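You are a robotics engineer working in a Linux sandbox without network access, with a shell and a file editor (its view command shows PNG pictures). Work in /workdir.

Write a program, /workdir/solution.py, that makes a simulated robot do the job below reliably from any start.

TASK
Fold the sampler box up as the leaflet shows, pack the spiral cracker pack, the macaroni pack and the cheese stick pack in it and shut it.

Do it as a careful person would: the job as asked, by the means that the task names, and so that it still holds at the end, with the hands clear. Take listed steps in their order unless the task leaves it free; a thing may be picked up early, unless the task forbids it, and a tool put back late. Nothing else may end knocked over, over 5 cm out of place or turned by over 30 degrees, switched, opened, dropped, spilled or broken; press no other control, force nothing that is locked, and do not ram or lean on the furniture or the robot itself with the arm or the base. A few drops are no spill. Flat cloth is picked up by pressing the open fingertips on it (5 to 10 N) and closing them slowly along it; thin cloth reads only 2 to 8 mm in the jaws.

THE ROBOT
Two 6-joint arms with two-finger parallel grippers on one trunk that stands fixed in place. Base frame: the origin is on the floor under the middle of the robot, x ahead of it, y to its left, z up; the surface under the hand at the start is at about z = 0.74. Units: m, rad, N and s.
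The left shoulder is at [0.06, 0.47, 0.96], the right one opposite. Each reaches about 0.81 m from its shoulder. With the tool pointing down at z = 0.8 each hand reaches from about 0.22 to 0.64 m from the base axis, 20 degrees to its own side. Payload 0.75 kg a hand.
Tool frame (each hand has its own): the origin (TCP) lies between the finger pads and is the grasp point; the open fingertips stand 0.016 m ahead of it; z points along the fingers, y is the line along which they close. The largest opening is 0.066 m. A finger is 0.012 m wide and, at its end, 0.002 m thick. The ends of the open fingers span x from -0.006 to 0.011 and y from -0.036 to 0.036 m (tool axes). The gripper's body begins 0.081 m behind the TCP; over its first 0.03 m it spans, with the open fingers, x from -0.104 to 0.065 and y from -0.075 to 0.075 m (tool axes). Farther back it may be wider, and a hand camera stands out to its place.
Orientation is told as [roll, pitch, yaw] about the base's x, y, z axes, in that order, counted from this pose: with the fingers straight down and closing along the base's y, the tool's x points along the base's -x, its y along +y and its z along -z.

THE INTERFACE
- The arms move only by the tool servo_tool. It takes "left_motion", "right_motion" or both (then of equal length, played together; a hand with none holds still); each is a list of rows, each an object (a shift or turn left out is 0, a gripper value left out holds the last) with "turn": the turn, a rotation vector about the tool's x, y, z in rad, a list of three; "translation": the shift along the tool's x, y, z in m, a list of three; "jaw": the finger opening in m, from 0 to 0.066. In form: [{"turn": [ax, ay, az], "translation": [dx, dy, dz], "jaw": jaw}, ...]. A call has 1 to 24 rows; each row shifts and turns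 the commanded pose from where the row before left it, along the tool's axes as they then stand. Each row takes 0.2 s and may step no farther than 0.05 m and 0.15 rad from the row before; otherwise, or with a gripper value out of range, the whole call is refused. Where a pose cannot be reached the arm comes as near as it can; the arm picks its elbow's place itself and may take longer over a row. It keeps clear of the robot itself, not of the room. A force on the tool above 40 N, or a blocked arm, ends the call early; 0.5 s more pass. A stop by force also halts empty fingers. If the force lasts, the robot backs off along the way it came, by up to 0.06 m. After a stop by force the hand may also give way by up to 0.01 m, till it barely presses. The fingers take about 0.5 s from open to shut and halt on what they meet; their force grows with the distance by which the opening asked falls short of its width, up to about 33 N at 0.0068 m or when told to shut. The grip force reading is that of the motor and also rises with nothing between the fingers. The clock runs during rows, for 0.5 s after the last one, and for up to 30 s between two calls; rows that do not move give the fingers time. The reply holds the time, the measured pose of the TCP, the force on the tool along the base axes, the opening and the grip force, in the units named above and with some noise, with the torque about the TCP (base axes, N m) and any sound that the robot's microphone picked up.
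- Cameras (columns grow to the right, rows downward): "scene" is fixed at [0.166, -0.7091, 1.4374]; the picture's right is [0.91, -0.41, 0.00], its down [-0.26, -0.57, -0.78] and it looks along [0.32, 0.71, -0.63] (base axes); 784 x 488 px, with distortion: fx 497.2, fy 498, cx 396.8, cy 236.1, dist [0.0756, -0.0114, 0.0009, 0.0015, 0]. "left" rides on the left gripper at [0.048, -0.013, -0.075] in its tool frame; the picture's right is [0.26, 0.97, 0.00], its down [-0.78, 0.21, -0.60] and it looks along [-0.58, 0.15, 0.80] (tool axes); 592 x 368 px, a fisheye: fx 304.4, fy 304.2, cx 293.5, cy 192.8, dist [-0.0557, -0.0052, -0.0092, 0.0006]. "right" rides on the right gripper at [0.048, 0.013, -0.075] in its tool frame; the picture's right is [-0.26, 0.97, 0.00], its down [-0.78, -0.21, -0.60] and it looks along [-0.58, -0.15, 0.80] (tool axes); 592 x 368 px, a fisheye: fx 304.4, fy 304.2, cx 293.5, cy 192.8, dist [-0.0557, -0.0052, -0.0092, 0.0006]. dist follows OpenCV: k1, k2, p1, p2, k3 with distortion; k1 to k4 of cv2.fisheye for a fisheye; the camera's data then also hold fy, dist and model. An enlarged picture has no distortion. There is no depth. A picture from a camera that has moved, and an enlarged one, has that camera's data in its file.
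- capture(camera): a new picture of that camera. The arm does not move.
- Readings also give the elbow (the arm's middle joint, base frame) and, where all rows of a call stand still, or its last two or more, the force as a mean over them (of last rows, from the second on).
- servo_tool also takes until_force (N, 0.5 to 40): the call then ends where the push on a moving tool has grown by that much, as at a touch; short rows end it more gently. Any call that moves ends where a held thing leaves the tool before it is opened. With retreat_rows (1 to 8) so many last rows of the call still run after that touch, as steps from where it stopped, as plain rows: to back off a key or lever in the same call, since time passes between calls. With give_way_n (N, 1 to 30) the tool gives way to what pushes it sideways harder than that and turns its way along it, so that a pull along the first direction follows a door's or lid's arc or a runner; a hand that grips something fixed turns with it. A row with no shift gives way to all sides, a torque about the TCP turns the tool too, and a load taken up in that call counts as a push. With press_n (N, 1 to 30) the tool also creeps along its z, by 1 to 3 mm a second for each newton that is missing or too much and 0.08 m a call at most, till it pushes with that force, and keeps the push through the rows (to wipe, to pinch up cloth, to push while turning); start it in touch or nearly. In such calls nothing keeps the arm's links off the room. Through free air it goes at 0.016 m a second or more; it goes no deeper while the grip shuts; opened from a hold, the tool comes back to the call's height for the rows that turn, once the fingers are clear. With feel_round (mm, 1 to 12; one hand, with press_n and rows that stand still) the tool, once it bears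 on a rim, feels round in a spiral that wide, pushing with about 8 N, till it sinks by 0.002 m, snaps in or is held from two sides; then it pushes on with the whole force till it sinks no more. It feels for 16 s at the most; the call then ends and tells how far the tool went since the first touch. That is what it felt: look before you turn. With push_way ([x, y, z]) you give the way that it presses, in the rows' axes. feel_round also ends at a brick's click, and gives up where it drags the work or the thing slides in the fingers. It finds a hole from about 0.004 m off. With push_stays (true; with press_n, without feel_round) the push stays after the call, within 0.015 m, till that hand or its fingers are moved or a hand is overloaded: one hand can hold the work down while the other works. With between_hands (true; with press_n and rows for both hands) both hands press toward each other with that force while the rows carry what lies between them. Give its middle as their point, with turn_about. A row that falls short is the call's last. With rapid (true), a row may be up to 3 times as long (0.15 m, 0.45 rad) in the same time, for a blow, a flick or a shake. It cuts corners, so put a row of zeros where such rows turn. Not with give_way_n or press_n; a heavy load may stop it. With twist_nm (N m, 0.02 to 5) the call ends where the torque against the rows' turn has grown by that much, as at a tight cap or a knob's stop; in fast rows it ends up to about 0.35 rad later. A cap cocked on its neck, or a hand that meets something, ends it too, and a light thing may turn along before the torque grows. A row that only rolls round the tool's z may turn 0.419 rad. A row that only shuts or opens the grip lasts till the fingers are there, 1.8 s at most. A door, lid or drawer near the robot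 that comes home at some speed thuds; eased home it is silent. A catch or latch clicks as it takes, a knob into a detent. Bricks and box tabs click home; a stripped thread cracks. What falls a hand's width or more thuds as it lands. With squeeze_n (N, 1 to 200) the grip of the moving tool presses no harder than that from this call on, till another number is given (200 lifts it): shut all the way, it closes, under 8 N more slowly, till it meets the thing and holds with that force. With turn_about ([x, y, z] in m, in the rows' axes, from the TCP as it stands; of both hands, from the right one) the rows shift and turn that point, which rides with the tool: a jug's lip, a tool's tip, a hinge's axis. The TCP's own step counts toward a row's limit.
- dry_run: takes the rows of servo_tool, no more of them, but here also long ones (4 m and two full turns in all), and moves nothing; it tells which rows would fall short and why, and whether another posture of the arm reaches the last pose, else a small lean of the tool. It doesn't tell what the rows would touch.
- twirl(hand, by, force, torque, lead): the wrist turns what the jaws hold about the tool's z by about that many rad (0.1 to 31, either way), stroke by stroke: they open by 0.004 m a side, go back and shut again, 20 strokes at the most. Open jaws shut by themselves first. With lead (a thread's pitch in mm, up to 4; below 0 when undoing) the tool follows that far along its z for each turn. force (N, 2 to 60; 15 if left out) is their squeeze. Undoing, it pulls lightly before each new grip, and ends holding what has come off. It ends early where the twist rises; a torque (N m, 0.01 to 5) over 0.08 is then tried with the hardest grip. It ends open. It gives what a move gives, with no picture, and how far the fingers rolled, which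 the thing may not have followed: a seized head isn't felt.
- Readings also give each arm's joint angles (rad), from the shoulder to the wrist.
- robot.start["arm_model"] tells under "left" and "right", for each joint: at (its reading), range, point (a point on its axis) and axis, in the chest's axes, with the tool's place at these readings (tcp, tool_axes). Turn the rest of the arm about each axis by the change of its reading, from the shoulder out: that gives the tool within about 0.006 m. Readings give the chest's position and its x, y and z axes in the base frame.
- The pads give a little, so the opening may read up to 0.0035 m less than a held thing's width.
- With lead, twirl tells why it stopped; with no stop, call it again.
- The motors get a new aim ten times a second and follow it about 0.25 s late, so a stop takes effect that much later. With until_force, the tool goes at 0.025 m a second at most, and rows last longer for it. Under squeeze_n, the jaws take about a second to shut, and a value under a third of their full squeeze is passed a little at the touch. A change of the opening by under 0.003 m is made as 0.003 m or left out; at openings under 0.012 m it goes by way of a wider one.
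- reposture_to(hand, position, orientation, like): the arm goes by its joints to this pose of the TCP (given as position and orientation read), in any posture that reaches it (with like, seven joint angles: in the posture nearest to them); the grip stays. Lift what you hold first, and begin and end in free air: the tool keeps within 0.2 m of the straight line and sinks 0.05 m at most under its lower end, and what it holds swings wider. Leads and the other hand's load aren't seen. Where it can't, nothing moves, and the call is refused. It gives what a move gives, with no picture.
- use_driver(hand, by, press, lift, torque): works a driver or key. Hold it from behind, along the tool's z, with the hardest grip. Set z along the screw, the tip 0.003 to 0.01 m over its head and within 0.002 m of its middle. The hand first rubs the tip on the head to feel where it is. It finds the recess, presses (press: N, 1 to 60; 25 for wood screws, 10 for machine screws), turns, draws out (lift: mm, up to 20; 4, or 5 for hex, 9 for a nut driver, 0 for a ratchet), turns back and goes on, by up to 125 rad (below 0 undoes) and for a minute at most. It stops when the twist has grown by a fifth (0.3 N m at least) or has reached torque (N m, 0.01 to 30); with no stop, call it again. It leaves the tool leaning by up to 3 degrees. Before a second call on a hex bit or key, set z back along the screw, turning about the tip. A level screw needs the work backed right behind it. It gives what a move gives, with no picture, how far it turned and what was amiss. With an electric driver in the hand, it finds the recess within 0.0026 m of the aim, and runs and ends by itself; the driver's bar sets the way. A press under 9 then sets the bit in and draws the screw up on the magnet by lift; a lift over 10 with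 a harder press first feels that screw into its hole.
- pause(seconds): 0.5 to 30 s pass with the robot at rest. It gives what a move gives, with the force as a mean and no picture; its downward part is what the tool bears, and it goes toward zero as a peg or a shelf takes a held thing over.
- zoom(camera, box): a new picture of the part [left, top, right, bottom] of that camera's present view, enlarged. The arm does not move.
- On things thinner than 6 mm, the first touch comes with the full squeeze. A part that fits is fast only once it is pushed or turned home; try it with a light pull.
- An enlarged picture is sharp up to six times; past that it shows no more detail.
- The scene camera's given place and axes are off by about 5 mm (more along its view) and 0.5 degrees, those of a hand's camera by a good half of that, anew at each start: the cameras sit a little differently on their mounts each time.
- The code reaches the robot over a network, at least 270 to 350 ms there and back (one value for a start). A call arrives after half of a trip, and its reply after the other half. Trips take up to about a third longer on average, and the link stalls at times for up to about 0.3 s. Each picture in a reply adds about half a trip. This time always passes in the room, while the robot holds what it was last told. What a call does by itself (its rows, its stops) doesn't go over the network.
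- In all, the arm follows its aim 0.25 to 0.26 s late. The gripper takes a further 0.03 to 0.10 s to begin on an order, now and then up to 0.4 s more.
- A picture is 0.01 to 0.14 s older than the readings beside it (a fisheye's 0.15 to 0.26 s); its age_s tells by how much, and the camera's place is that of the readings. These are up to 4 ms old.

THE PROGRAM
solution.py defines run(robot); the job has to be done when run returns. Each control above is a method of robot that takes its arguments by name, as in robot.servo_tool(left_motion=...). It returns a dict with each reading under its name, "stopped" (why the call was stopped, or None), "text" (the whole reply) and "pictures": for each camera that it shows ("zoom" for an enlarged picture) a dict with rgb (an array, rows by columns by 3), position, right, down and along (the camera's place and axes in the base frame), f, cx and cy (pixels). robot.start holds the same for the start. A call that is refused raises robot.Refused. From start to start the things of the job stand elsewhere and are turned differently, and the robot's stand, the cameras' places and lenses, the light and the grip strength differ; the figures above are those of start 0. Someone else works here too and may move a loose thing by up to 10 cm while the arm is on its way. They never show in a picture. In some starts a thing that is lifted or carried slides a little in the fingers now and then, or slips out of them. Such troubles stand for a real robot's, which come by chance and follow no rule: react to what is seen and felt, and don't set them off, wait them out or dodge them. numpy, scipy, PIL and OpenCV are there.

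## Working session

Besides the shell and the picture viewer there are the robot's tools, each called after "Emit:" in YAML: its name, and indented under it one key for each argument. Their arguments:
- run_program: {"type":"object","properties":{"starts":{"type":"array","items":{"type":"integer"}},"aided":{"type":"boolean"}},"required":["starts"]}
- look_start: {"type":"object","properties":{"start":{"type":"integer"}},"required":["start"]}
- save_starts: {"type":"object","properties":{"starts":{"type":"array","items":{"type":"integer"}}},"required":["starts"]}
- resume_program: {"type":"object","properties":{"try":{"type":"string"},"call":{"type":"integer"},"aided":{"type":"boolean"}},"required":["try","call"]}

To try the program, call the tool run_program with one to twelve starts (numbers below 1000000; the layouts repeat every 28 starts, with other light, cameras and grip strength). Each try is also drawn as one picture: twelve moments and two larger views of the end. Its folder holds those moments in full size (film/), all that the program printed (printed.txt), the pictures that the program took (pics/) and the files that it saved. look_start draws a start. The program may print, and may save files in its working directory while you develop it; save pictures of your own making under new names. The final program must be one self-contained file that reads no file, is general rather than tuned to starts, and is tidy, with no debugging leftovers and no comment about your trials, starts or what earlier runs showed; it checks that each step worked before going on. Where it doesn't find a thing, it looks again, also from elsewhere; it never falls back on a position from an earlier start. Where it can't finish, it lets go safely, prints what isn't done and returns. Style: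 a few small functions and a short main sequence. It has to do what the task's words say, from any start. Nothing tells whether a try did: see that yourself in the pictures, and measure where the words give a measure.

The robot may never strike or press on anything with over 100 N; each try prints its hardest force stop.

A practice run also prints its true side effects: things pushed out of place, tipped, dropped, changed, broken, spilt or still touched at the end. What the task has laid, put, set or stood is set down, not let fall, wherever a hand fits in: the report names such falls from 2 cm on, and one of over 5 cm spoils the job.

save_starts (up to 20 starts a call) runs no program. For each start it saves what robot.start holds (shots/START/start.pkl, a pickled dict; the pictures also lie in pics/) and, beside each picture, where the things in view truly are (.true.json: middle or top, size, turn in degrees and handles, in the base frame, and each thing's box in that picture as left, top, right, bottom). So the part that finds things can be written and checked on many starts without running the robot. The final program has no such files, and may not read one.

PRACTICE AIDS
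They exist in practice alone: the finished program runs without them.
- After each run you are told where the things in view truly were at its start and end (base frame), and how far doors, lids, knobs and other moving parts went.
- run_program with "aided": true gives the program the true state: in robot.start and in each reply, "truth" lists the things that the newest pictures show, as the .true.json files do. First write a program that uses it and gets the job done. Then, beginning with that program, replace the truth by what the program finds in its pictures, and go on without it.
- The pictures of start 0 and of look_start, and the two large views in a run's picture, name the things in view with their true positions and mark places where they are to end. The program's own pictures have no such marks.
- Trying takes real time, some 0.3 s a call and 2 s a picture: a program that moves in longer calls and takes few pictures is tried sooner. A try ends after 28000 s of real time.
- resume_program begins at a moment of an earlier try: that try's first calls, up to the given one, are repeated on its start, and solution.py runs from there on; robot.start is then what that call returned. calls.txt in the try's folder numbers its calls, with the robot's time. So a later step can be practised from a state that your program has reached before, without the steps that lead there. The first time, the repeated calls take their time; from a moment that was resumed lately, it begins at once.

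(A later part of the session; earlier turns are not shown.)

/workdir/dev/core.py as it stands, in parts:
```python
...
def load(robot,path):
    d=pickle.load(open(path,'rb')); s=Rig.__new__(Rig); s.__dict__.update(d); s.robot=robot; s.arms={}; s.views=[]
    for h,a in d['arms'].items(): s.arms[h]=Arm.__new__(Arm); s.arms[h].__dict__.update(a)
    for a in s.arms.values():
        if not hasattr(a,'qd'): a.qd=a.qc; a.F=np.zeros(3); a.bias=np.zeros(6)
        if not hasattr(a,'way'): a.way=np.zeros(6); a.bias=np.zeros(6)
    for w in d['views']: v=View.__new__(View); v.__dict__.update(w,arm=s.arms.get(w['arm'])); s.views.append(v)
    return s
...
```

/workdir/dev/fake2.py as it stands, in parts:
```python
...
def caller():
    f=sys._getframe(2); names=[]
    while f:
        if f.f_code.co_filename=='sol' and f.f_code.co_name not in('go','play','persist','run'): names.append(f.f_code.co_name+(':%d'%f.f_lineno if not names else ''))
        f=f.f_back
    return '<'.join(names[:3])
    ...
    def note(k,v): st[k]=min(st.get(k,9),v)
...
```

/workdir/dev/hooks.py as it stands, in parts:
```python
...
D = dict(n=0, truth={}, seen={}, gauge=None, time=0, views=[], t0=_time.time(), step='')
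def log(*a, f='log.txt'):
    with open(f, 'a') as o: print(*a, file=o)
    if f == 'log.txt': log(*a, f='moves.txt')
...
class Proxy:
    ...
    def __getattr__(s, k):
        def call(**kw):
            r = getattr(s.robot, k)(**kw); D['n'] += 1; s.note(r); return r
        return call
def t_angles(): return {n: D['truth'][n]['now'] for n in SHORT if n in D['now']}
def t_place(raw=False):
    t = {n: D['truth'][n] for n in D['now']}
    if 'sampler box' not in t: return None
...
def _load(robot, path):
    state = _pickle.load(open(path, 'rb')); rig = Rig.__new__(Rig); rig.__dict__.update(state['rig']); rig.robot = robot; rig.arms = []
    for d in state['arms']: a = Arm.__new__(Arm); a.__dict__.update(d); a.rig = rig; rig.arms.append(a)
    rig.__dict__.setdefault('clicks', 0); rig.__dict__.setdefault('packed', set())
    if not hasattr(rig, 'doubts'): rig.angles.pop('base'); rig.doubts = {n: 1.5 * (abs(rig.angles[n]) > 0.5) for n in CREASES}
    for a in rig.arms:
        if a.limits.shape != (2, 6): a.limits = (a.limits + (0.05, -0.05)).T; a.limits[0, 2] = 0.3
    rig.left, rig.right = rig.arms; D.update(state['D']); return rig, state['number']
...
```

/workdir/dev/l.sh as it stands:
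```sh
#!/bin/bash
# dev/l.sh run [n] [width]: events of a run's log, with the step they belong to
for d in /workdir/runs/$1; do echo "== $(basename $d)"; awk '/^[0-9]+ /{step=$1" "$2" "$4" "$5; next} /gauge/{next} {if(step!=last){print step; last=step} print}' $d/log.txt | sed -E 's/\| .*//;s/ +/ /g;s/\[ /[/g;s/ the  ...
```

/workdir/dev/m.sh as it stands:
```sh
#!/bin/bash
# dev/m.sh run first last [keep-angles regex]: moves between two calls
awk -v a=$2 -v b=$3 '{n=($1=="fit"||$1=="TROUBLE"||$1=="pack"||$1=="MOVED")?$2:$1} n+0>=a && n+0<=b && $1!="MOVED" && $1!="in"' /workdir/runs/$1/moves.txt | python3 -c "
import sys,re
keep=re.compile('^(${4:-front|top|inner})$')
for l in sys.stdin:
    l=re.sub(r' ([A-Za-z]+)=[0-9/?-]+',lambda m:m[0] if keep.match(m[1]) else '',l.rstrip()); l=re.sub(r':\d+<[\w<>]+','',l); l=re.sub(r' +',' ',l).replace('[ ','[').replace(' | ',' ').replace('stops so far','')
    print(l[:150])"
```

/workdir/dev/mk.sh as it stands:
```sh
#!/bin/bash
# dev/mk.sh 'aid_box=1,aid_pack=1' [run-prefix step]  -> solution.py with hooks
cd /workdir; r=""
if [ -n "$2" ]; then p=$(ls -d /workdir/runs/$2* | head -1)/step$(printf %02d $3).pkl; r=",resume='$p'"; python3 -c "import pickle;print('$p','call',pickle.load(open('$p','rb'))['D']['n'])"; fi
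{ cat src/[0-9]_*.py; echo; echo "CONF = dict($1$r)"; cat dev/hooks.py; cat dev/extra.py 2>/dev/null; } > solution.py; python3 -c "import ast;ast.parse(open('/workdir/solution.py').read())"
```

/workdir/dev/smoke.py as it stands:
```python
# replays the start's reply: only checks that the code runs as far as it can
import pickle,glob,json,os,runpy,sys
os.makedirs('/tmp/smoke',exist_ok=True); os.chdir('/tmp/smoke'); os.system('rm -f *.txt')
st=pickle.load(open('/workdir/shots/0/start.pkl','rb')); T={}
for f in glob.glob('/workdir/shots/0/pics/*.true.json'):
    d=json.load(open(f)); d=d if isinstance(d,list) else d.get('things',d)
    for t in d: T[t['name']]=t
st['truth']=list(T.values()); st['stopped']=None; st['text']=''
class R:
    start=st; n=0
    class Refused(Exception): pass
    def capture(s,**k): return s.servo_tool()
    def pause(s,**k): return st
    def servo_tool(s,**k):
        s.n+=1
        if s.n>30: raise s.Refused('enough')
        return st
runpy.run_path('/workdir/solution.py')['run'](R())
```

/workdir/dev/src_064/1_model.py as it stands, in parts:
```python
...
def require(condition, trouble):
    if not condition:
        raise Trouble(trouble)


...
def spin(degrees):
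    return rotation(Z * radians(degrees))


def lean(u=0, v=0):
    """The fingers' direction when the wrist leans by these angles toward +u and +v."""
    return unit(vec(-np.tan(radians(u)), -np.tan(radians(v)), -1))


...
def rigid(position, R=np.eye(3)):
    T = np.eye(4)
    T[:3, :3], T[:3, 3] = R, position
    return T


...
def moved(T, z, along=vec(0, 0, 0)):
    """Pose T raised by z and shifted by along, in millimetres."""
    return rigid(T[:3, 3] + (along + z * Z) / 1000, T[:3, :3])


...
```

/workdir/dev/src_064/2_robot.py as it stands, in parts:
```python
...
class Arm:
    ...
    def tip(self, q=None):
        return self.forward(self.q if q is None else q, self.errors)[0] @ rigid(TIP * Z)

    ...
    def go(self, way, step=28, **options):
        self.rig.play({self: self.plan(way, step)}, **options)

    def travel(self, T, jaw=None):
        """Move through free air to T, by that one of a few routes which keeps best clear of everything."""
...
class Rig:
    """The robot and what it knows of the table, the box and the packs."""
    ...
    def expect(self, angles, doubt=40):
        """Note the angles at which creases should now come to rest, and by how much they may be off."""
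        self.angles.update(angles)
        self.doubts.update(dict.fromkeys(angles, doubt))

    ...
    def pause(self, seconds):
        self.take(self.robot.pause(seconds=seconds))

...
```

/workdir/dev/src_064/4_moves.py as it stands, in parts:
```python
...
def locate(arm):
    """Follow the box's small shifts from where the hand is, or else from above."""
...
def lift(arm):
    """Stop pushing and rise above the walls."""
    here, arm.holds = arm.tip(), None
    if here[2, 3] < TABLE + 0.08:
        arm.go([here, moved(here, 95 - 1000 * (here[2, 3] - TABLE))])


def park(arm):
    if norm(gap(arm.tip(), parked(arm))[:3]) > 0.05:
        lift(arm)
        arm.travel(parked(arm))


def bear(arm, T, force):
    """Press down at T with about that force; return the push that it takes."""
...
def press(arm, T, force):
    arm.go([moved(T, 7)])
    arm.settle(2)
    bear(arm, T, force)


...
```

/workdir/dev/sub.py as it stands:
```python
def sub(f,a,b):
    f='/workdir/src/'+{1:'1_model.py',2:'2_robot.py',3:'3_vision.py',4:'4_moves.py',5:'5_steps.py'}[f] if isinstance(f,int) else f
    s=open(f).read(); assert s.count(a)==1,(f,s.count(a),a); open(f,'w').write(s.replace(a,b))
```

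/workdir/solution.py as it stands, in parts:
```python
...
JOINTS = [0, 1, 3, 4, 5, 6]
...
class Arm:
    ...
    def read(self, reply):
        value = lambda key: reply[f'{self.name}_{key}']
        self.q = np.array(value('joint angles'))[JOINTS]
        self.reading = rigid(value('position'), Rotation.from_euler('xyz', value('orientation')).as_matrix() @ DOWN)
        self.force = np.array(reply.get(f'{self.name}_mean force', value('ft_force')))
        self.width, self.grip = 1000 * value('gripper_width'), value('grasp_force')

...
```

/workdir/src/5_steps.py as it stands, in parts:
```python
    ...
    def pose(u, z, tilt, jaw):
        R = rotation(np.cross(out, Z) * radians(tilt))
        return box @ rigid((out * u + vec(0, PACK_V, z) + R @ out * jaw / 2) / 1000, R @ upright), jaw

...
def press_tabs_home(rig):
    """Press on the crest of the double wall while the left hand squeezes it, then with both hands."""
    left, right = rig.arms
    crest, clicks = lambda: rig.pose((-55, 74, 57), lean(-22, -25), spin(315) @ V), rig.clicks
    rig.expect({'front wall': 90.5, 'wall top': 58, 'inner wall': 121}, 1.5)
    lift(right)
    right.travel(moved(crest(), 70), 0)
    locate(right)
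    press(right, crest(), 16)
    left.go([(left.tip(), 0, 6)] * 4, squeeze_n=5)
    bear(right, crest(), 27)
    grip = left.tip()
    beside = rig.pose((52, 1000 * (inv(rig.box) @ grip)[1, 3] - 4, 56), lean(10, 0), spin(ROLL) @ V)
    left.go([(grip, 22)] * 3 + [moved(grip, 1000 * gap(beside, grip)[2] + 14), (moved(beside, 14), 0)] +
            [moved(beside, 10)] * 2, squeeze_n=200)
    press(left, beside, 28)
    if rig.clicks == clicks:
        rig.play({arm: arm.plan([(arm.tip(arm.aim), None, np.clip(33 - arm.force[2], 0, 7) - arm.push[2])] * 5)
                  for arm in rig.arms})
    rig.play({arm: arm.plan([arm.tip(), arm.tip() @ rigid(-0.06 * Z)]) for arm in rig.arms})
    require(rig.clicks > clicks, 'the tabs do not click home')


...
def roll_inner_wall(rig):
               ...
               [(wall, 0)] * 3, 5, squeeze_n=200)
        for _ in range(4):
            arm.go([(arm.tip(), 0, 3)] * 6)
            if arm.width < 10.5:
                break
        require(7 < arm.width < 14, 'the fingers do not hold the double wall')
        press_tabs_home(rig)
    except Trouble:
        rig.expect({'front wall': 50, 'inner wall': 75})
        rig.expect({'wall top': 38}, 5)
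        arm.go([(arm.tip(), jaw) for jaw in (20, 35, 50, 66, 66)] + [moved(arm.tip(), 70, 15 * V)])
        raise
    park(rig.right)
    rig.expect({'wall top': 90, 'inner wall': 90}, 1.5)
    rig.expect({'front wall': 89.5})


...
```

```bash
cd /workdir && sed -i '/^ROLL = /,+2d; s/spin(ROLL)/spin(-40)/' src/5_steps.py && python3 - <<'EOF'
import sys; sys.path.insert(0,'dev')
from sub import sub
sub('/workdir/dev/hooks.py',"""    state = _pickle.load(open(path, 'rb')); rig""","""    qs = np.array([np.array(robot.start[f'{n}_joint angles'])[JOINTS] for n in ('left', 'right')])
    state = min((_pickle.load(open(p, 'rb')) for p in path.split(':')), key=lambda s: norm(qs - [a['q'] for a in s['arms']])); rig""")
open('dev/mk.sh','w').write('''#!/bin/bash
# dev/mk.sh 'aid_box=1,aid_pack=1' [run-prefix step]...  -> solution.py with hooks
cd /workdir; r=""; conf=$1; shift; ps=""
while [ -n "$1" ]; do p=$(ls -d /workdir/runs/$1* | head -1)/step$(printf %02d $2).pkl; ps="$ps${ps:+:}$p"; python3 -c "import pickle;print('$p','call',pickle.load(open('$p','rb'))['D']['n'])"; shift 2; done
[ -n "$ps" ] && r=",resume='$ps'"
{ cat src/[0-9]_*.py; echo; echo "CONF = dict($conf$r)"; cat dev/hooks.py; cat dev/extra.py 2>/dev/null; } > solution.py; python3 -c "import ast;ast.parse(open('/workdir/solution.py').read())"
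''')
EOF
cat dev/extra.py 2>/dev/null; python3 dev/smoke.py 2>&1 | tail -3; dev/mk.sh 'aid_box=0,aid_pack=0,until=10' 064_start29 9 064_start25 9 064_start55 9; sed -n '/^def press_tabs_home/,/^def roll/p' src/5_steps.py
```

```text
stopped enough
/workdir/runs/064_start29/step09.pkl call 309
/workdir/runs/064_start25/step09.pkl call 304
/workdir/runs/064_start55/step09.pkl call 309
def press_tabs_home(rig):
    """Press on the crest of the double wall while the left hand squeezes it, then with both hands."""
    left, right = rig.arms
    crest, clicks = lambda: rig.pose((-55, 74, 57), lean(-22, -25), spin(315) @ V), rig.clicks
    rig.expect({'front wall': 90.5, 'wall top': 58, 'inner wall': 121}, 1.5)
    lift(right)
    right.travel(moved(crest(), 70), 0)
    locate(right)
    press(right, crest(), 16)
    left.go([(left.tip(), 0, 6)] * 4, squeeze_n=5)
    bear(right, crest(), 27)
    grip = left.tip()
    beside = rig.pose((52, 1000 * (inv(rig.box) @ grip)[1, 3] - 4, 56), lean(10, 0), spin(-40) @ V)
    left.go([(grip, 22)] * 3 + [moved(grip, 1000 * gap(beside, grip)[2] + 14), (moved(beside, 14), 0)] +
            [moved(beside, 10)] * 2, squeeze_n=200)
    press(left, beside, 28)
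    if rig.clicks == clicks:
        rig.play({arm: arm.plan([(arm.tip(arm.aim), None, np.clip(33 - arm.force[2], 0, 7) - arm.push[2])] * 5)
                  for arm in rig.arms})
    rig.play({arm: arm.plan([arm.tip(), arm.tip() @ rigid(-0.06 * Z)]) for arm in rig.arms})
    require(rig.clicks > clicks, 'the tabs do not click home')


def roll_inner_wall(rig):
```

Emit:
resume_program:
  try: "runs/064_start29"
  call: 309
  aided: true

```text
start 29: the program ran to its end; ended at 1018 s after 118 calls; force stops 0; side effects: sampler back is still touched; picture: runs/065_start29/film.png
truly, at the start (base frame, m): sampler box middle [0.476, 0.129, 0.741], turned 164.0 degrees; spiral cracker pack middle [0.59, 0.436, 0.754], turned -40.0 degrees; sampler box inside top [0.476, 0.127, 0.743], turned 164.0 degrees; macaroni pack middle [0.68, 0.304, 0.754], turned 14.0 degrees; cheese stick pack middle [0.411, -0.349, 0.754], turned 105.0 degrees; sampler box right lid wing middle [0.321, -0.048, 0.741], turned to 0.0 degrees (shut 90.0, open 0.0); sampler box lid middle [0.42, -0.073, 0.741], turned to 0.0 degrees (shut 90.0, open 0.0); sampler box right back ear middle [0.339, 0.056, 0.741], turned to 0.0 degrees (shut 90.0, open 0.0); sampler box lid flap middle [0.394, -0.166, 0.741], turned to 0.0 degrees (shut 90.0, open 0.0); sampler box back wall middle [0.447, 0.026, 0.741], turned to -0.0 degrees (shut 90.0, open 0.0); sampler box left lid wing middle [0.517, -0.103, 0.741], turned to 0.0 degrees (shut 90.0, open 0.0); sampler box right side middle [0.368, 0.159, 0.741], turned to 0.0 degrees (shut 90.0, open 0.0); sampler box left back ear middle [0.555, -0.004, 0.741], turned to 0.0 degrees (shut 90.0, open 0.0); spacer sleeve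 middle [0.245, 1.045, 0.76], turned -90.0 degrees; steel thumb nut middle [0.315, 1.05, 0.747], turned -90.0 degrees; sampler box leaflet middle [0.698, -0.043, 0.89], turned -90.0 degrees
truly, at the end (base frame, m): sampler box middle [0.395, 0.037, 0.741], turned 176.0 degrees; spiral cracker pack middle [0.59, 0.436, 0.754], turned -40.0 degrees; sampler box inside top [0.395, 0.035, 0.743], turned 176.0 degrees; macaroni pack middle [0.68, 0.304, 0.754], turned 14.0 degrees; cheese stick pack middle [0.418, -0.409, 0.754], turned 106.0 degrees; sampler box back wall middle [0.388, -0.071, 0.741], turned to -0.0 degrees (shut 90.0, open 0.0); sampler box right back ear middle [0.333, -0.037, 0.766], turned to 92.4 degrees (shut 90.0, open 0.0); sampler box left back ear middle [0.447, -0.043, 0.766], turned to 93.2 degrees (shut 90.0, open 0.0); sampler box lid middle [0.382, -0.172, 0.742], turned to 0.4 degrees (shut 90.0, open 0.0); sampler box inner wall middle [0.401, 0.135, 0.802], turned to 77.6 degrees (shut 90.0, open 0.0); sampler box wall top middle [0.402, 0.153, 0.783], turned to 13.4 degrees (shut 90.0, open 0.0); sampler box right lid wing middle [0.28, -0.169, 0.742], turned to 0.3 degrees (shut 90.0, open 0.0); sampler box left lid wing middle [0.483, -0.182, 0.742], turned to 0.4 degrees (shut 90.0, open 0.0); sampler box left side middle [0.48, 0.031, 0.767], turned to 92.0 degrees (shut 90.0, open 0.0); sampler box right side middle [0.309, 0.042, 0.767], turned to 92.0 degrees (shut 90.0, open 0.0); sampler box lid flap middle [0.376, -0.27, 0.743], turned to 0.3 degrees (shut 90.0, open 0.0)
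truly, parts that move: sampler box right lid wing turns from 90 (shut) to 0 (open) degrees: 0 at the start, 0 to 0.5 on the way, 0.3 at the end; sampler box lid turns from 90 (shut) to 0 (open) degrees: 0 at the start, -0.4 to 2.2 on the way, 0.4 at the end; sampler box right back ear turns from 90 (shut) to 0 (open) degrees: 0 at the start, -77.5 to 156.8 on the way, 92.4 at the end; sampler box lid flap turns from 90 (shut) to 0 (open) degrees: 0 at the start, 0 to 0.5 on the way, 0.3 at the end; sampler box back wall turns from 90 (shut) to 0 (open) degrees: -0 at the start, -2.9 to 6.2 on the way, -0 at the end; sampler box left lid wing turns from 90 (shut) to 0 (open) degrees: 0 at the start, 0 to 0.4 on the way, 0.4 at the end; sampler box right side turns from 90 (shut) to 0 (open) degrees: 0 at the start, 0 to 160.6 on the way, 92 at the end; sampler box left back ear turns from 90 (shut) to 0 (open) degrees: 0 at the start, -78.9 to 158.1 on the way, 93.2 at the end
stopped the fingers do not hold the double wall
```

Emit:
resume_program:
  try: "runs/064_start25"
  call: 304
  aided: true

```text
start 25: the program ran to its end; ended at 839 s after 68 calls; force stops 2, the hardest at 40 N; side effects: none; picture: runs/066_start25/film.png
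truly, at the start (base frame, m): sampler box middle [0.401, -0.022, 0.741], turned 144.0 degrees; spiral cracker pack middle [0.484, 0.327, 0.754], turned -79.0 degrees; sampler box inside top [0.4, -0.024, 0.743], turned 144.0 degrees; macaroni pack middle [0.341, 0.204, 0.754], turned 148.0 degrees; cheese stick pack middle [0.385, -0.392, 0.754], turned -139.0 degrees; sampler box back wall middle [0.337, -0.109, 0.741], turned to -0.0 degrees (shut 90.0, open 0.0); sampler box right front ear middle [0.375, 0.131, 0.741], turned to -0.0 degrees (shut 90.0, open 0.0); sampler box lid middle [0.277, -0.191, 0.741], turned to -0.0 degrees (shut 90.0, open 0.0); sampler box left back ear middle [0.428, -0.175, 0.741], turned to 0.0 degrees (shut 90.0, open 0.0); sampler box right back ear middle [0.248, -0.042, 0.741], turned to 0.0 degrees (shut 90.0, open 0.0); sampler box left lid wing middle [0.357, -0.254, 0.741], turned to 0.0 degrees (shut 90.0, open 0.0); sampler box right lid wing middle [0.193, -0.133, 0.741], turned to 0.0 degrees (shut 90.0, open 0.0); sampler box inner wall middle [0.499, 0.11, 0.741], turned to -0.0 degrees (shut 90.0, open 0.0); sampler box right side middle [0.311, 0.044, 0.741], turned to 0.0 degrees (shut 90.0, open 0.0); sampler box wall top middle [0.482, 0.087, 0.741], turned to -0.0 degrees (shut 90.0, open 0.0); sampler box front wall middle [0.465, 0.064, 0.741], turned to -0.0 degrees (shut 90.0, open 0.0)
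truly, at the end (base frame, m): sampler box middle [0.384, 0.042, 0.742], turned -178.0 degrees; spiral cracker pack middle [0.484, 0.327, 0.754], turned -79.0 degrees; sampler box inside top [0.384, 0.04, 0.743], turned -178.0 degrees; macaroni pack middle [0.334, 0.337, 0.754], turned 150.0 degrees; cheese stick pack middle [0.394, -0.41, 0.754], turned -139.0 degrees; sampler box wall top middle [0.381, 0.12, 0.792], turned to 95.0 degrees (shut 90.0, open 0.0); sampler box inner wall middle [0.381, 0.117, 0.767], turned to 85.4 degrees (shut 90.0, open 0.0); sampler box front wall middle [0.38, 0.124, 0.767], turned to 89.5 degrees (shut 90.0, open 0.0); sampler box left side middle [0.47, 0.045, 0.767], turned to 91.4 degrees (shut 90.0, open 0.0); sampler box right side middle [0.298, 0.038, 0.767], turned to 91.4 degrees (shut 90.0, open 0.0); sampler box left back ear middle [0.444, -0.032, 0.766], turned to 93.3 degrees (shut 90.0, open 0.0); sampler box right back ear middle [0.33, -0.037, 0.766], turned to 93.2 degrees (shut 90.0, open 0.0); sampler box back wall middle [0.388, -0.065, 0.742], turned to -0.1 degrees (shut 90.0, open 0.0); sampler box lid middle [0.393, -0.167, 0.741], turned to 0.0 degrees (shut 90.0, open 0.0); sampler box leaflet middle [0.632, -0.108, 0.89], turned -93.0 degrees; sampler box left lid wing middle [0.494, -0.166, 0.742], turned to 0.3 degrees (shut 90.0, open 0.0)
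truly, parts that move: sampler box back wall turns from 90 (shut) to 0 (open) degrees: -0 at the start, -5.6 to 1.1 on the way, -0.1 at the end; sampler box right front ear turns from 90 (shut) to 0 (open) degrees: -0 at the start, -76.4 to 157.7 on the way, 89.6 at the end; sampler box lid turns from 90 (shut) to 0 (open) degrees: -0 at the start, -0.5 to 4.3 on the way, 0 at the end; sampler box left back ear turns from 90 (shut) to 0 (open) degrees: 0 at the start, -78.6 to 158.6 on the way, 93.3 at the end; sampler box right back ear turns from 90 (shut) to 0 (open) degrees: 0 at the start, -76.4 to 158.2 on the way, 93.2 at the end; sampler box left lid wing turns from 90 (shut) to 0 (open) degrees: 0 at the start, 0 to 0.4 on the way, 0.3 at the end; sampler box right lid wing turns from 90 (shut) to 0 (open) degrees: 0 at the start, 0 to 0.5 on the way, 0.4 at the end; sampler box inner wall turns from 90 (shut) to 0 (open) degrees: -0 at the start, -0 to 134.5 on the way, 85.4 at the end
```

```bash
cd /workdir && dev/l.sh '065_start29' 16; dev/m.sh 065_start29 310 330; dev/l.sh 066_start25; dev/m.sh 066_start25 311 345 | cut -c1-140
```

```text
== 065_start29
9 roll inner wall
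 TROUBLE 319 fingers do not hold double wall roll_inner_wall<lock_front:1459 
 fit 328 inspect 0.5 m124 w0.00 m124 w0.00 err [1.2 -1.9 -0. ] Nb=94?/92 front=44/52 top=37?/14 inner=59/78
 fit 336 locate<roll_inner_wall 1.1 m97 w0.00 err [2. -5. 0.] Nb=94?/92 top=33/14 inner=59/78
 TROUBLE 340 fingers do not hold double wall roll_inner_wall<lock_front:1459 
 fit 349 inspect 0.4 m119 w0.00 m119 w0.00 err [0.2 -2.4 -0.1] Nb=95/92 front=25?/44 top=38/14 inner=75?/78
 fit 359 locate<roll_inner_wall FAIL m58 w0.47 err [0. -1.1 -0.3] front=25?/44 top=38/14 inner=75?/78
 TROUBLE 366 fingers do not hold double wall roll_inner_wall<lock_front:1459 
 fit 375 inspect 0.4 m125 w0.00 m125 w0.00 err [1.2 -1.1 0. ] front=37/47 top=39?/13 inner=63/78
 fit 383 locate<roll_inner_wall 1.3 m115 w0.00 err [2.6 -4.9 -0.1] top=35/13 inner=61/78
 TROUBLE 387 fingers do not hold double wall roll_inner_wall<lock_front:1459 
 fit 396 inspect 0.4 m123 w0.00 m122 w0.00 err [0.6 -1.9 -0. ] front=33/44 top=39?/14 inner=65/78
 TROUBLE 407 fingers do not hold double wall roll_inner_wall<lock_front:1459 
 fit 416 inspect 0.4 m131 w0.00 m131 w0.00 err [0.4 -1.1 -0.1] front=38/48 top=37?/13 inner=61/78
 fit 423 locate<roll_inner_wall 1.2 m119 w0.00 err [1.9 -6. -0.2] top=36/13 inner=59/78
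 TROUBLE 427 fingers do not hold double wall roll_inner_wall<lock_front:1459 
310 travel l[46 160 118] e[1 -2 3] F[-5 2 1] w57.7 g0 front=49 top=1 inner=32 (387,39,-0.1)
 fit 311 locate 0.6 m112 w0.00 err [1.1 -1.9 -0.1]
312 roll_inner_wall l[48 67 46] e[3 -1 6] F[-5 5 6] w37.1 g1 front=90 top=14 inner=94 (387,39,-0.0)
314 roll_inner_wall l[51 75 35] e[6 -4 15] F[-4 7 1] w15.4 g18 r[-1 -113 3] e[1 -1 -0] F[1 -0 27] w44.0 g0 front=91 top=24 inner=136 (388,39,-0.1)
314 roll_inner_wall l[51 75 35] e[6 -4 15] F[-4 7 1] w15.4 g18 front=91 top=24 inner=136 (388,39,-0.1)
315 roll_inner_wall l[51 75 39] e[0 -0 4] F[6 -2 -3] w14.8 g17 front=91 top=26 inner=135 (388,38,-0.2)
316 roll_inner_wall l[51 74 43] e[0 -0 4] F[8 -4 -3] w14.6 g16 front=91 top=27 inner=134 (388,38,-0.1)
317 roll_inner_wall l[51 74 46] e[0 -1 3] F[7 -3 -4] w14.1 g16 front=91 top=28 inner=134 (388,38,-0.1)
318 roll_inner_wall l[51 72 50] e[0 -1 4] F[8 -4 -3] w14.1 g15 front=91 top=28 inner=133 (388,38,-0.1)
319 roll_inner_wall l[47 78 132] e[-4 -10 13] F[-1 -0 -3] w65.9 g0 front=52 top=14 inner=78 (388,39,-0.2)
 TROUBLE 319 the fingers do not hold the double wall roll_inner_wall:1459 front=52 top=14 inner=78
320 withdraw l[44 68 147] e[-3 -10 14] F[2 -1 -2] w65.9 g0 front=52 top=14 inner=78 (388,39,-0.2)
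321 withdraw l[51 76 182] e[-4 -7 11] F[-0 0 -2] w65.9 g0 top=14 inner=78 (388,39,-0.2)
322 travel l[-93 376 267] e[-4 -7 7] F[4 -1 2] w65.9 g0 (388,39,-0.2)
323 withdraw r[-0 -112 4] e[1 0 1] F[-1 -1 -1] w44.0 g0 (388,39,-0.0)
324 withdraw r[-1 -131 39] e[1 -2 -1] F[5 4 -4] w44.0 g0 (388,39,-0.0)
325 lift r[-1 -133 93] e[0 -2 -2] F[-1 -1 -3] w44.0 g0 (388,39,-0.0)
326 travel r[-88 -460 261] e[-1 -2 1] F[4 2 2] w44.0 g0 front=52 top=14 inner=78 (388,39,-0.1)
327 travel l[-5 -18 163] e[-6 -9 16] F[-6 6 0] w65.9 g0 front=52 top=14 inner=78 (388,39,-0.2)
 fit 328 inspect 0.5 m124 w0.00 m124 w0.00 err [1.2 -1.9 -0. ] front=44/52 top=37?/14 inner=59/78
329 travel l[-95 374 270] e[-4 -9 10] F[4 -1 0] w65.9 g0 front=52 top=14 inner=78 (388,39,-0.1)
330 travel r[-4 -113 72] e[-4 -1 -2] F[-5 -5 1] w44.0 g0 (388,39,-0.0)
== 066_start25
9 roll inner wall
 TROUBLE 333 tabs do not click home press_tabs_home<roll_inner_wall<lock_front:1459 
 fit 372 inspect<check 0.6 m116 w0.00 m115 w0.00 err [-0.5 5.4 -0. ] Nb=97?/93 front=94/90
END @372 t=839 real=529 F=91 N=91 Ff=90 Nf=90 Fb=93 Nb=93 front=90 top=95 inner=85 (390,41,2.3)
311 roll_inner_wall l[46 76 29] e[-1 -0 -0] F[8 -6 1] w12.9 g14 front=91 top=36 inner=130 (389,38,-0.9)
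312 roll_inner_wall l[47 77 28] e[0 1 -1] F[9 -7 1] w12.3 g13 front=91 top=40 inner=129 (389,38,-0.9)
313 roll_inner_wall l[46 78 27] e[-1 1 -1] F[7 -4 2] w9.8 g22 front=91 top=49 inner=126 (388,38,-0.6)
314 lift r[4 -112 94] e[3 2 -1] F[1 -1 -3] w44.1 g0 front=91 top=54 inner=124 (390,37,0.5)
315 travel r[-54 74 128] e[1 0 1] F[-3 -8 0] w0.0 g18 front=91 top=58 inner=122 (390,36,0.9)
 fit 316 locate 0.7 m78 w0.00 err [0.1 1.7 0.3]
317 press r[-52 74 63] e[3 -0 -1] F[0 2 1] w0.0 g17 front=91 top=58 inner=121 (390,36,0.9)
318 settle r[-54 70 58] e[1 -4 -6] F[-1 -0 -1] w0.0 g17 front=90 top=58 inner=121 (390,36,0.9)
319 settle r[-53 75 64] e[2 1 0] F[1 1 -2] w0.0 g17 front=90 top=58 inner=121 (390,36,1.0)
320 settle r[-53 76 66] e[2 2 2] F[4 9 -2] w0.0 g17 front=90 top=58 inner=121 (390,36,1.1)
321 bear r[-55 73 56] e[-0 -1 -1] F[-0 -4 10] w0.0 g17 front=90 top=58 inner=121 (390,36,1.2)
322 bear r[-55 74 57] e[-0 -0 -0] F[-2 -3 18] w0.0 g17 front=90 top=59 inner=120 (390,36,1.2)
323 press_tabs_home l[46 79 26] e[0 0 -1] F[4 -3 5] w8.8 g6 front=90 top=61 inner=119 (390,36,1.2)
324 bear r[-55 74 56] e[-0 0 -1] F[2 2 23] w0.0 g17 front=90 top=65 inner=115 (389,37,0.9)
325 bear r[-55 74 56] e[-0 0 -1] F[-2 -5 30] w0.0 g17 front=90 top=67 inner=113 (389,37,0.9)
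326 press_tabs_home l[48 77 64] e[-4 1 -2] F[-5 3 1] w0.0 g18 front=90 top=70 inner=75 (390,38,1.8)
327 press l[50 76 63] e[-2 -0 0] F[1 -2 1] w0.0 g17 front=90 top=70 inner=74 (390,38,1.8)
328 settle l[50 75 64] e[-2 -1 1] F[-7 5 1] w0.0 g18 front=90 top=71 inner=74 (390,38,1.8)
329 settle l[52 76 61] e[0 -1 -2] F[3 -3 1] w0.0 g18 front=90 top=71 inner=74 (390,38,1.8)
330 bear l[52 76 53] e[-0 -1 -3] F[-2 2 28] w0.0 g17 front=89 top=97 inner=62 (390,37,1.8)
331 press_tabs_home l[51 76 53] e[-1 -0 -3] F[2 -3 36] w0.0 g17 r[-55 74 53] e[-0 0 -4] F[-1 -3 36] w0.0 g18 front=89 top=98 inner=62 (390,3
332 press_tabs_home l[62 78 109] e[1 2 -3] F[-0 0 -2] w0.0 g17 r[-77 51 105] e[-1 1 1] F[3 8 -2] w0.0 g17 front=52 top=54 inner=62 (390,37,1
333 roll_inner_wall l[61 94 177] e[-1 1 -2] F[-0 -1 -3] w66.1 g0 front=52 top=54 inner=62 (390,37,1.6)
 TROUBLE 333 the tabs do not click home press_tabs_home:1459 front=52 top=54 inner=62
334 withdraw l[61 95 175] e[-0 1 -2] F[8 -7 1] w66.1 g0 front=52 top=54 inner=62 (390,37,1.6)
335 withdraw l[67 96 217] e[-0 3 1] F[-9 7 -2] w66.1 g0 front=52 top=54 inner=62 (390,37,1.6)
336 travel l[-83 384 258] e[-1 -0 -2] F[4 -2 2] w66.1 g0 front=52 top=54 inner=62 (390,37,1.6)
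337 withdraw r[-79 51 107] e[-1 1 1] F[3 7 -2] w19.9 g0 front=52 top=54 inner=62 (390,37,1.6)
338 withdraw r[-95 37 142] e[-3 3 2] F[3 7 -2] w19.9 g0 front=52 top=54 inner=62 (390,37,1.6)
339 travel r[-101 -450 265] e[-1 5 5] F[3 2 2] w19.9 g0 front=52 top=54 inner=62 (390,37,1.5)
340 travel l[5 -8 147] e[4 1 0] F[-6 7 0] w66.1 g0 front=52 top=54 inner=62 (390,37,1.6)
 fit 341 inspect 0.6 m138 w0.00 m138 w0.00 err [-0.2 -0.4 -0.2] front=52/52 top=38?/54 inner=79?/62
342 travel l[-84 386 260] e[-3 1 0] F[4 -2 2] w66.1 g0 front=52 top=54 inner=62 (390,37,1.5)
343 travel r[3 -105 80] e[3 7 6] F[-5 -4 2] w44.1 g0 inner=62 (390,37,1.6)
 fit 344 locate 0.4 m53 w0.00 err [-0.3 0.5 0. ] top=38?/- inner=79?/62
345 press r[5 -104 20] e[5 8 10] F[-2 -1 2] w44.1 g0 inner=62 (390,37,1.6)
```

```bash
cd /workdir && ls runs/065_start29; sed -n '311,316p' runs/065_start29/calls.txt | cut -c1-400; dev/m.sh 066_start25 346 372 | cut -c1-130; grep -h "left the tool" runs/0[56]*/*.txt | cut -c1-260 | sort | uniq | head -8
```

```text
calls.txt
film
film.png
log.txt
moves.txt
pics
printed.txt
solution.py
step09.pkl
views.pkl
311 738.4 s capture
312 743.0 s servo_tool
313 745.1 s servo_tool
314 747.5 s servo_tool
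315 749.6 s servo_tool
316 751.6 s servo_tool
346 settle r[-1 -109 12] e[-1 3 2] F[1 1 2] w44.1 g0 (390,37,1.4)
347 settle r[-0 -113 10] e[-0 -1 -0] F[-2 -1 2] w44.1 g0 (390,37,1.4)
348 bear r[-1 -115 2] e[-1 -3 -1] F[-0 -1 29] w43.7 g0 (390,37,1.4)
349 travel l[45 103 90] e[-0 -0 -0] F[-3 3 2] w66.1 g0 front=52 top=54 inner=62 (390,37,1.6)
 fit 350 locate 1.1 m105 w0.00 err [-0.4 1.6 -0. ] top=38/54 inner=77/62
351 roll_inner_wall l[49 72 41] e[4 4 2] F[-5 6 1] w36.4 g0 front=81 top=54 inner=64 (390,37,1.6)
352 roll_inner_wall l[49 78 27] e[4 -1 7] F[-6 6 6] w8.4 g18 front=90 top=69 inner=111 (390,37,1.5)
353 roll_inner_wall l[49 78 26] e[-1 1 -1] F[5 -5 3] w8.4 g18 front=90 top=69 inner=111 (390,37,1.5)
354 lift r[-3 -120 90] e[-3 -4 -5] F[0 -1 -4] w44.1 g0 front=90 top=69 inner=111 (390,37,1.5)
355 travel r[-56 71 124] e[-1 -2 -3] F[-3 -9 -1] w0.0 g16 front=90 top=69 inner=111 (390,38,1.5)
 fit 356 locate 0.4 m87 w0.00 err [0.5 3.5 0.5] top=58/69 inner=121/111
357 press r[-58 72 60] e[-3 -2 -4] F[1 2 2] w0.0 g15 front=90 top=69 inner=111 (390,38,1.5)
358 settle r[-54 70 60] e[1 -4 -4] F[-4 -6 3] w0.0 g16 front=90 top=69 inner=111 (390,38,1.5)
359 settle r[-52 74 65] e[3 -0 1] F[-1 -6 -0] w0.0 g16 front=90 top=69 inner=111 (390,38,1.5)
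360 settle r[-54 74 62] e[1 -0 -2] F[4 7 -2] w0.0 g15 front=90 top=69 inner=111 (390,38,1.5)
361 bear r[-55 73 56] e[0 -1 -1] F[1 1 11] w0.0 g15 front=90 top=70 inner=111 (390,38,1.5)
362 bear r[-55 73 55] e[-0 -1 -2] F[-3 -5 19] w0.0 g16 front=90 top=70 inner=110 (390,38,1.5)
363 press_tabs_home l[48 78 19] e[-0 2 -7] F[1 -2 7] w9.5 g4 front=90 top=88 inner=92 (391,39,2.2) : click, click : 2
364 bear r[-55 73 54] e[0 -1 -3] F[-1 -2 26] w0.0 g15 front=90 top=90 inner=91 (391,39,2.2)
366 press_tabs_home l[52 75 67] e[0 1 1] F[2 -1 2] w0.0 g16 r[-57 74 53] e[-2 0 -4] F[-1 1 26] w0.0 g15 front=90 top=94 inner=86 (
366 press_tabs_home l[52 75 67] e[0 1 1] F[2 -1 2] w0.0 g16 front=90 top=94 inner=86 (390,40,2.6)
367 press l[52 75 64] e[0 1 1] F[1 -1 2] w0.0 g16 front=90 top=94 inner=86 (390,40,2.6)
368 bear l[50 77 53] e[-2 3 -3] F[-4 2 28] w0.0 g15 front=90 top=95 inner=85 (390,40,2.6)
369 press_tabs_home l[61 77 109] e[0 0 -3] F[-0 0 -4] w0.0 g15 r[-75 53 105] e[1 3 0] F[4 8 -2] w0.0 g15 front=90 top=95 inner=85 
370 travel r[-108 -456 259] e[-1 2 -1] F[3 1 2] w0.0 g15 front=90 top=95 inner=85 (390,41,2.2)
371 travel l[1 29 123] e[-2 2 -3] F[-3 2 0] w65.8 g0 front=90 top=95 inner=85 (390,41,2.3)
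 fit 372 inspect 0.6 m116 w0.00 m115 w0.00 err [-0.5 5.4 -0. ] front=94/90
```

```bash
cd /workdir && cat > /tmp/e2.py <<'EOF'
import sys; sys.path.insert(0,'dev')
from sub import sub
s=open('src/5_steps.py').read()
a=s.index('def press_tabs_home'); b=s.index('def roll_inner_wall')
new='''def soften_crest(rig, crest):
    """Let the inner wall spring out, flatten the stiff crease at its crest under both hands, and grip it again."""
    left, right = rig.arms
    v = 1000 * (inv(rig.box) @ left.tip())[1, 3]
    astride = lambda z, jaw: (rig.pose((48, v + 5 + jaw / 8, z), lean(10, 0), V, jaw), jaw)
    beside = rig.pose((52, v - 4, 56), lean(10, 0), spin(-40) @ V)
    left.go([(left.tip(), 24)] * 3 + [astride(70, 24), (moved(beside, 14), 0)] + [moved(beside, 10)] * 2, squeeze_n=200)
    press(left, beside, 26)
    rig.pause(4)
    left.go([left.tip(), moved(beside, 14), astride(70, 56), astride(70, 56), astride(28, 56)])
    bear(right, crest, 16)
    left.go([astride(28, jaw) for jaw in (45, 34, 24, 16, 10, 0, 0, 0, 0)])


def press_tabs_home(rig):
    """Press on the crest of the double wall and pull it down with the hand that squeezes it, till its tabs click."""
    left, right = rig.arms
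    rig.expect({'front wall': 90.5, 'wall top': 60, 'inner wall': 119}, 1.5)
    on_crest, clicks = lambda: rig.pose((-55, 74, 57), lean(-22, -25), spin(315) @ V), rig.clicks
    lift(right)
    right.travel(moved(on_crest(), 70), 0)
    locate(right)
    crest = on_crest()
    press(right, crest, 16)
    for attempt in range(3):
        if attempt:
            soften_crest(rig, crest)
        grip = left.tip()
        left.go([(grip, 0, 6)] * 4, squeeze_n=5)
        bear(right, crest, 30)
        left.go([(grip, 0, 13)] * 6, squeeze_n=10)
        if rig.clicks > clicks:
            break
    right.go([right.tip(), crest @ rigid(-0.09 * Z)])
    require(rig.clicks > clicks, 'the tabs do not click home')


'''
open('src/5_steps.py','w').write(s[:a]+new+s[b:])
sub(5,"""        rig.expect({'front wall': 50, 'inner wall': 75})
        rig.expect({'wall top': 38}, 5)
        arm.go([(arm.tip(), jaw) for jaw in (20, 35, 50, 66, 66)] + [moved(arm.tip(), 70, 15 * V)])
        raise
    park(rig.right)
""","""        rig.expect({'front wall': 50, 'inner wall': 70})
        rig.expect({'wall top': 38}, 5)
        arm.go([(arm.tip(), jaw) for jaw in (20, 35, 50, 66, 66)] + [moved(arm.tip(), 70, 15 * V)])
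        raise
    park(rig.right)
    arm.go([(arm.tip(), jaw) for jaw in (20, 40, 40)] + [moved(arm.tip(), 70)], squeeze_n=200)
""")
sub('/workdir/dev/hooks.py',"""            r = getattr(s.robot, k)(**kw); D['n'] += 1; s.note(r); return r
""","""            r = getattr(s.robot, k)(**kw); D['n'] += 1; s.note(r)
            if r.get('stopped'):
                log('  STOP', D['n'], caller(2), r['stopped'][:150], f='moves.txt'); log(D['n'], r['text'], kw, f='stops.txt')
            return r
""")
EOF
python3 /tmp/e2.py; ONLY='inner wall' python3 dev/fake2.py 4 20 2>&1 | cut -c1-170
cat > dev/extra.py <<'EOF'
play2_ = Rig.play
def _play2(rig, plans, **kw):
    for a in rig.arms: log(D['n'], a.name, 'cmd', np.round(a.command[:3,3]*1000,1), 'read', np.round(a.reading[:3,3]*1000,1), f='stops.txt')
    return play2_(rig, plans, **kw)
Rig.play = _play2
EOF
dev/mk.sh 'aid_box=0,aid_pack=0,until=10,stop=1' 064_start29 9
```

```text
START 4
  robot 120s calls 44 pics 11 cpu 1s
START 20
  robot 99s calls 33 pics 9 cpu 1s
/workdir/runs/064_start29/step09.pkl call 309
```

Emit:
resume_program:
  try: "runs/064_start29"
  call: 309
  aided: true

```text
start 29: the program ran to its end; ended at 807 s after 34 calls; force stops 1, the hardest at 40 N; side effects: sampler inner is still touched; picture: runs/067_start29/film.png
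truly, at the start (base frame, m): sampler box middle [0.476, 0.129, 0.741], turned 164.0 degrees; spiral cracker pack middle [0.59, 0.436, 0.754], turned -40.0 degrees; sampler box inside top [0.476, 0.127, 0.743], turned 164.0 degrees; macaroni pack middle [0.68, 0.304, 0.754], turned 14.0 degrees; cheese stick pack middle [0.411, -0.349, 0.754], turned 105.0 degrees; sampler box right lid wing middle [0.321, -0.048, 0.741], turned to 0.0 degrees (shut 90.0, open 0.0); sampler box lid middle [0.42, -0.073, 0.741], turned to 0.0 degrees (shut 90.0, open 0.0); sampler box right back ear middle [0.339, 0.056, 0.741], turned to 0.0 degrees (shut 90.0, open 0.0); sampler box lid flap middle [0.394, -0.166, 0.741], turned to 0.0 degrees (shut 90.0, open 0.0); sampler box back wall middle [0.447, 0.026, 0.741], turned to -0.0 degrees (shut 90.0, open 0.0); sampler box left lid wing middle [0.517, -0.103, 0.741], turned to 0.0 degrees (shut 90.0, open 0.0); sampler box right side middle [0.368, 0.159, 0.741], turned to 0.0 degrees (shut 90.0, open 0.0); sampler box left back ear middle [0.555, -0.004, 0.741], turned to 0.0 degrees (shut 90.0, open 0.0); spacer sleeve middle [0.245, 1.045, 0.76], turned -90.0 degrees; steel thumb nut middle [0.315, 1.05, 0.747], turned -90.0 degrees; sampler box leaflet middle [0.698, -0.043, 0.89], turned -90.0 degrees
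truly, at the end (base frame, m): sampler box middle [0.38, 0.041, 0.742], turned 178.0 degrees; spiral cracker pack middle [0.59, 0.436, 0.754], turned -40.0 degrees; sampler box inside top [0.38, 0.039, 0.743], turned 178.0 degrees; macaroni pack middle [0.68, 0.304, 0.754], turned 14.0 degrees; cheese stick pack middle [0.418, -0.409, 0.754], turned 106.0 degrees; sampler box right front ear middle [0.326, 0.121, 0.766], turned to 89.6 degrees (shut 90.0, open 0.0); sampler box wall top middle [0.382, 0.12, 0.795], turned to 49.5 degrees (shut 90.0, open 0.0); sampler box inner wall middle [0.382, 0.097, 0.783], turned to 75.6 degrees (shut 90.0, open 0.0); sampler box front wall middle [0.382, 0.122, 0.767], turned to 89.6 degrees (shut 90.0, open 0.0); sampler box right side middle [0.294, 0.043, 0.767], turned to 91.7 degrees (shut 90.0, open 0.0); sampler box left front ear middle [0.439, 0.117, 0.766], turned to 89.6 degrees (shut 90.0, open 0.0); sampler box left side middle [0.466, 0.038, 0.767], turned to 91.7 degrees (shut 90.0, open 0.0); sampler box right back ear middle [0.32, -0.034, 0.766], turned to 92.5 degrees (shut 90.0, open 0.0); sampler box left back ear middle [0.435, -0.038, 0.766], turned to 92.9 degrees (shut 90.0, open 0.0); sampler box back wall middle [0.376, -0.067, 0.742], turned to -0.0 degrees (shut 90.0, open 0.0); sampler box lid middle [0.373, -0.168, 0.741], turned to 0.0 degrees (shut 90.0, open 0.0)
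truly, parts that move: sampler box right lid wing turns from 90 (shut) to 0 (open) degrees: 0 at the start, 0 to 0.4 on the way, 0.3 at the end; sampler box lid turns from 90 (shut) to 0 (open) degrees: 0 at the start, -1.1 to 0.2 on the way, 0 at the end; sampler box right back ear turns from 90 (shut) to 0 (open) degrees: 0 at the start, 0 to 92.6 on the way, 92.5 at the end; sampler box lid flap turns from 90 (shut) to 0 (open) degrees: 0 at the start, 0 to 0 on the way, 0 at the end; sampler box back wall turns from 90 (shut) to 0 (open) degrees: -0 at the start, -2.5 to -0 on the way, -0 at the end; sampler box left lid wing turns from 90 (shut) to 0 (open) degrees: 0 at the start, 0 to 0.4 on the way, 0.4 at the end; sampler box right side turns from 90 (shut) to 0 (open) degrees: 0 at the start, 0 to 91.9 on the way, 91.7 at the end; sampler box left back ear turns from 90 (shut) to 0 (open) degrees: 0 at the start, 0 to 93.4 on the way, 92.9 at the end
stopped
```

```bash
cd /workdir; dev/m.sh 067_start29 311 345 | cut -c1-130; grep -v "^3[0-9]* right" runs/067_start29/stops.txt | cut -c1-330 | head -24
```

```text
 fit 311 locate 0.6 m111 w0.00 err [2.4 -2.7 -0.2]
312 _play2 l[48 68 44] e[3 -0 5] F[-5 6 6] w37.0 g1 inner=96 (387,39,0.1)
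313 _play2 l[50 76 31] e[5 -2 11] F[-4 6 11] w14.8 g18 inner=134 (387,39,0.1)
314 _play2 l[50 77 30] e[-0 1 -0] F[-5 5 1] w13.9 g15 inner=132 (387,39,0.1)
315 _play2 l[50 77 30] e[-0 0 -1] F[-4 5 5] w13.3 g14 inner=131 (387,39,0.1)
316 _play2 l[50 78 30] e[0 1 -0] F[-2 3 8] w11.3 g23 inner=129 (387,39,0.1)
317 _play2 l[50 79 29] e[0 1 -1] F[-5 5 7] w9.5 g24 inner=125 (387,39,0.1)
318 _play2 r[-3 -114 93] e[-1 -1 -2] F[-0 -1 -3] w44.0 g0 inner=123 (387,39,-0.6)
319 _play2 r[-55 74 125] e[-0 -0 -2] F[-4 -8 2] w0.0 g11 inner=121 (386,38,-1.0)
 fit 320 locate 0.3 m120 w0.01 err [0.8 4.6 -0. ]
321 _play2 r[-54 72 62] e[1 -2 -2] F[-3 -8 2] w0.0 g11 front=90 top=58 inner=121 (386,38,-1.0)
322 _play2 r[-56 75 63] e[-1 1 -1] F[-3 -6 -1] w0.0 g11 front=90 top=58 inner=121 (386,38,-1.0)
323 _play2 r[-54 75 64] e[1 1 -0] F[-1 -0 -1] w0.0 g11 front=90 top=58 inner=121 (386,38,-1.2)
324 _play2 r[-54 74 57] e[1 -0 0] F[-1 -2 16] w0.0 g11 front=90 top=59 inner=120 (386,38,-1.3)
325 _play2 l[50 74 23] e[-1 0 -5] F[-3 3 7] w9.0 g3 front=90 top=61 inner=118 (386,38,-1.3)
326 _play2 r[-54 74 56] e[1 0 -1] F[-1 -1 31] w0.0 g11 front=90 top=69 inner=111 (386,39,-1.6)
327 _play2 l[49 75 16] e[-2 1 -12] F[5 -6 11] w9.0 g9 front=90 top=70 inner=110 (386,39,-1.5)
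329 _play2 l[48 60 82] e[-4 -11 16] F[5 -5 -1] w0.0 g18 r[-55 76 57] e[0 2 -0] F[-2 -3 28] w0.0 g11 front=90 top=71 inner=108 (378
329 _play2 l[48 60 82] e[-4 -11 16] F[5 -5 -1] w0.0 g18 front=90 top=71 inner=108 (378,37,-7.1)
330 _play2 l[50 59 81] e[-2 -12 18] F[1 -1 2] w0.0 g18 front=90 top=71 inner=107 (378,36,-7.1)
331 _play2 l[50 70 63] e[-2 -1 0] F[-3 1 1] w0.0 g18 front=90 top=72 inner=107 (378,36,-7.2)
332 _play2 l[51 70 61] e[-1 -1 -2] F[1 -0 1] w0.0 g18 front=90 top=72 inner=107 (378,36,-7.1)
333 _play2 l[52 70 57] e[0 -1 1] F[-4 2 29] w0.0 g18 front=90 top=72 inner=107 (378,36,-7.1)
335 _play2 l[48 56 28] e[0 -2 -0] F[1 -1 1] w55.4 g0 front=90 top=73 inner=106 (378,36,-7.2)
336 _play2 r[-54 75 56] e[1 1 -1] F[2 6 11] w0.0 g11 front=90 top=71 inner=108 (378,36,-7.2)
337 _play2 r[-55 76 56] e[0 2 -1] F[2 4 17] w0.0 g11 front=90 top=71 inner=108 (378,36,-7.2)
338 _play2 l[46 76 24] e[-2 -4 -4] F[9 -9 0] w8.4 g23 front=90 top=70 inner=110 (384,41,-2.2)
339 _play2 l[44 76 17] e[-1 0 -7] F[2 -2 7] w9.2 g4 front=90 top=70 inner=110 (384,41,-2.0)
340 _play2 r[-55 75 57] e[-0 1 -0] F[-1 -2 28] w0.0 g11 front=90 top=70 inner=110 (384,41,-2.0)
341 _play2 l[42 77 12] e[-3 1 -12] F[4 -4 11] w9.0 g8 front=90 top=71 inner=109 (384,41,-1.8)
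342 _play2 l[46 73 61] e[0 0 0] F[3 -3 0] w0.0 g19 front=90 top=71 inner=108 (384,42,-1.7)
343 _play2 l[45 89 125] e[-1 0 -6] F[1 -0 -3] w65.9 g0 front=90 top=50 inner=76 (384,42,-1.7)
 TROUBLE 343 stopped in row 10 (right hand): the force on the tool passed its limit at 40 N (the readings are from after the stop)
309 left cmd [308.  183.1 902.1] read [312.2 190.6 891. ]
311 left cmd [433.4 196.1 878. ] read [429.9 203.1 868.4]
312 left cmd [429.7  97.5 802.5] read [432.5 110.  794.5]
313 left cmd [434.8 105.5 784.7] read [440.6 114.8 783.2]
314 left cmd [439.6 104.1 797. ] read [440.5 115.3 782.9]
315 left cmd [438.2 105.9 790.9] read [440.6 115.6 783. ]
316 left cmd [437.6 106.7 788.6] read [440.9 116.5 782.4]
317 left cmd [438.  107.5 788.3] read [441.  117.6 781.4]
318 left cmd [438.  107.5 788.3] read [440.9 117.9 781.1]
320 left cmd [438.  107.5 788.3] read [440.9 117.6 780.8]
321 left cmd [438.  107.5 788.3] read [440.9 117.4 780.8]
322 left cmd [438.  107.5 788.3] read [440.9 117.3 780.8]
323 left cmd [438.  107.5 788.3] read [441.  117.2 780.8]
324 left cmd [438.  107.5 788.3] read [441.1 117.3 780.6]
325 left cmd [436.9 110.2 780.6] read [440.1 117.4 775.2]
326 left cmd [436.9 110.2 780.6] read [440.3 117.5 774.3]
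327 left cmd [429.1 119.4 762.4] read [438.9 117.9 768.4]
328 time_s: 775.3
left_position: [0.4384, 0.1106, 0.8124]
left_orientation: [-0.092, 0.167, -0.771]
left_ft_force: [-1.0, 0.3, 1.2]
left_wrist_torque: [-0.03, -0.04, -0.02]
left_gripper_width: 0.0
left_grasp_force: 18.0
```

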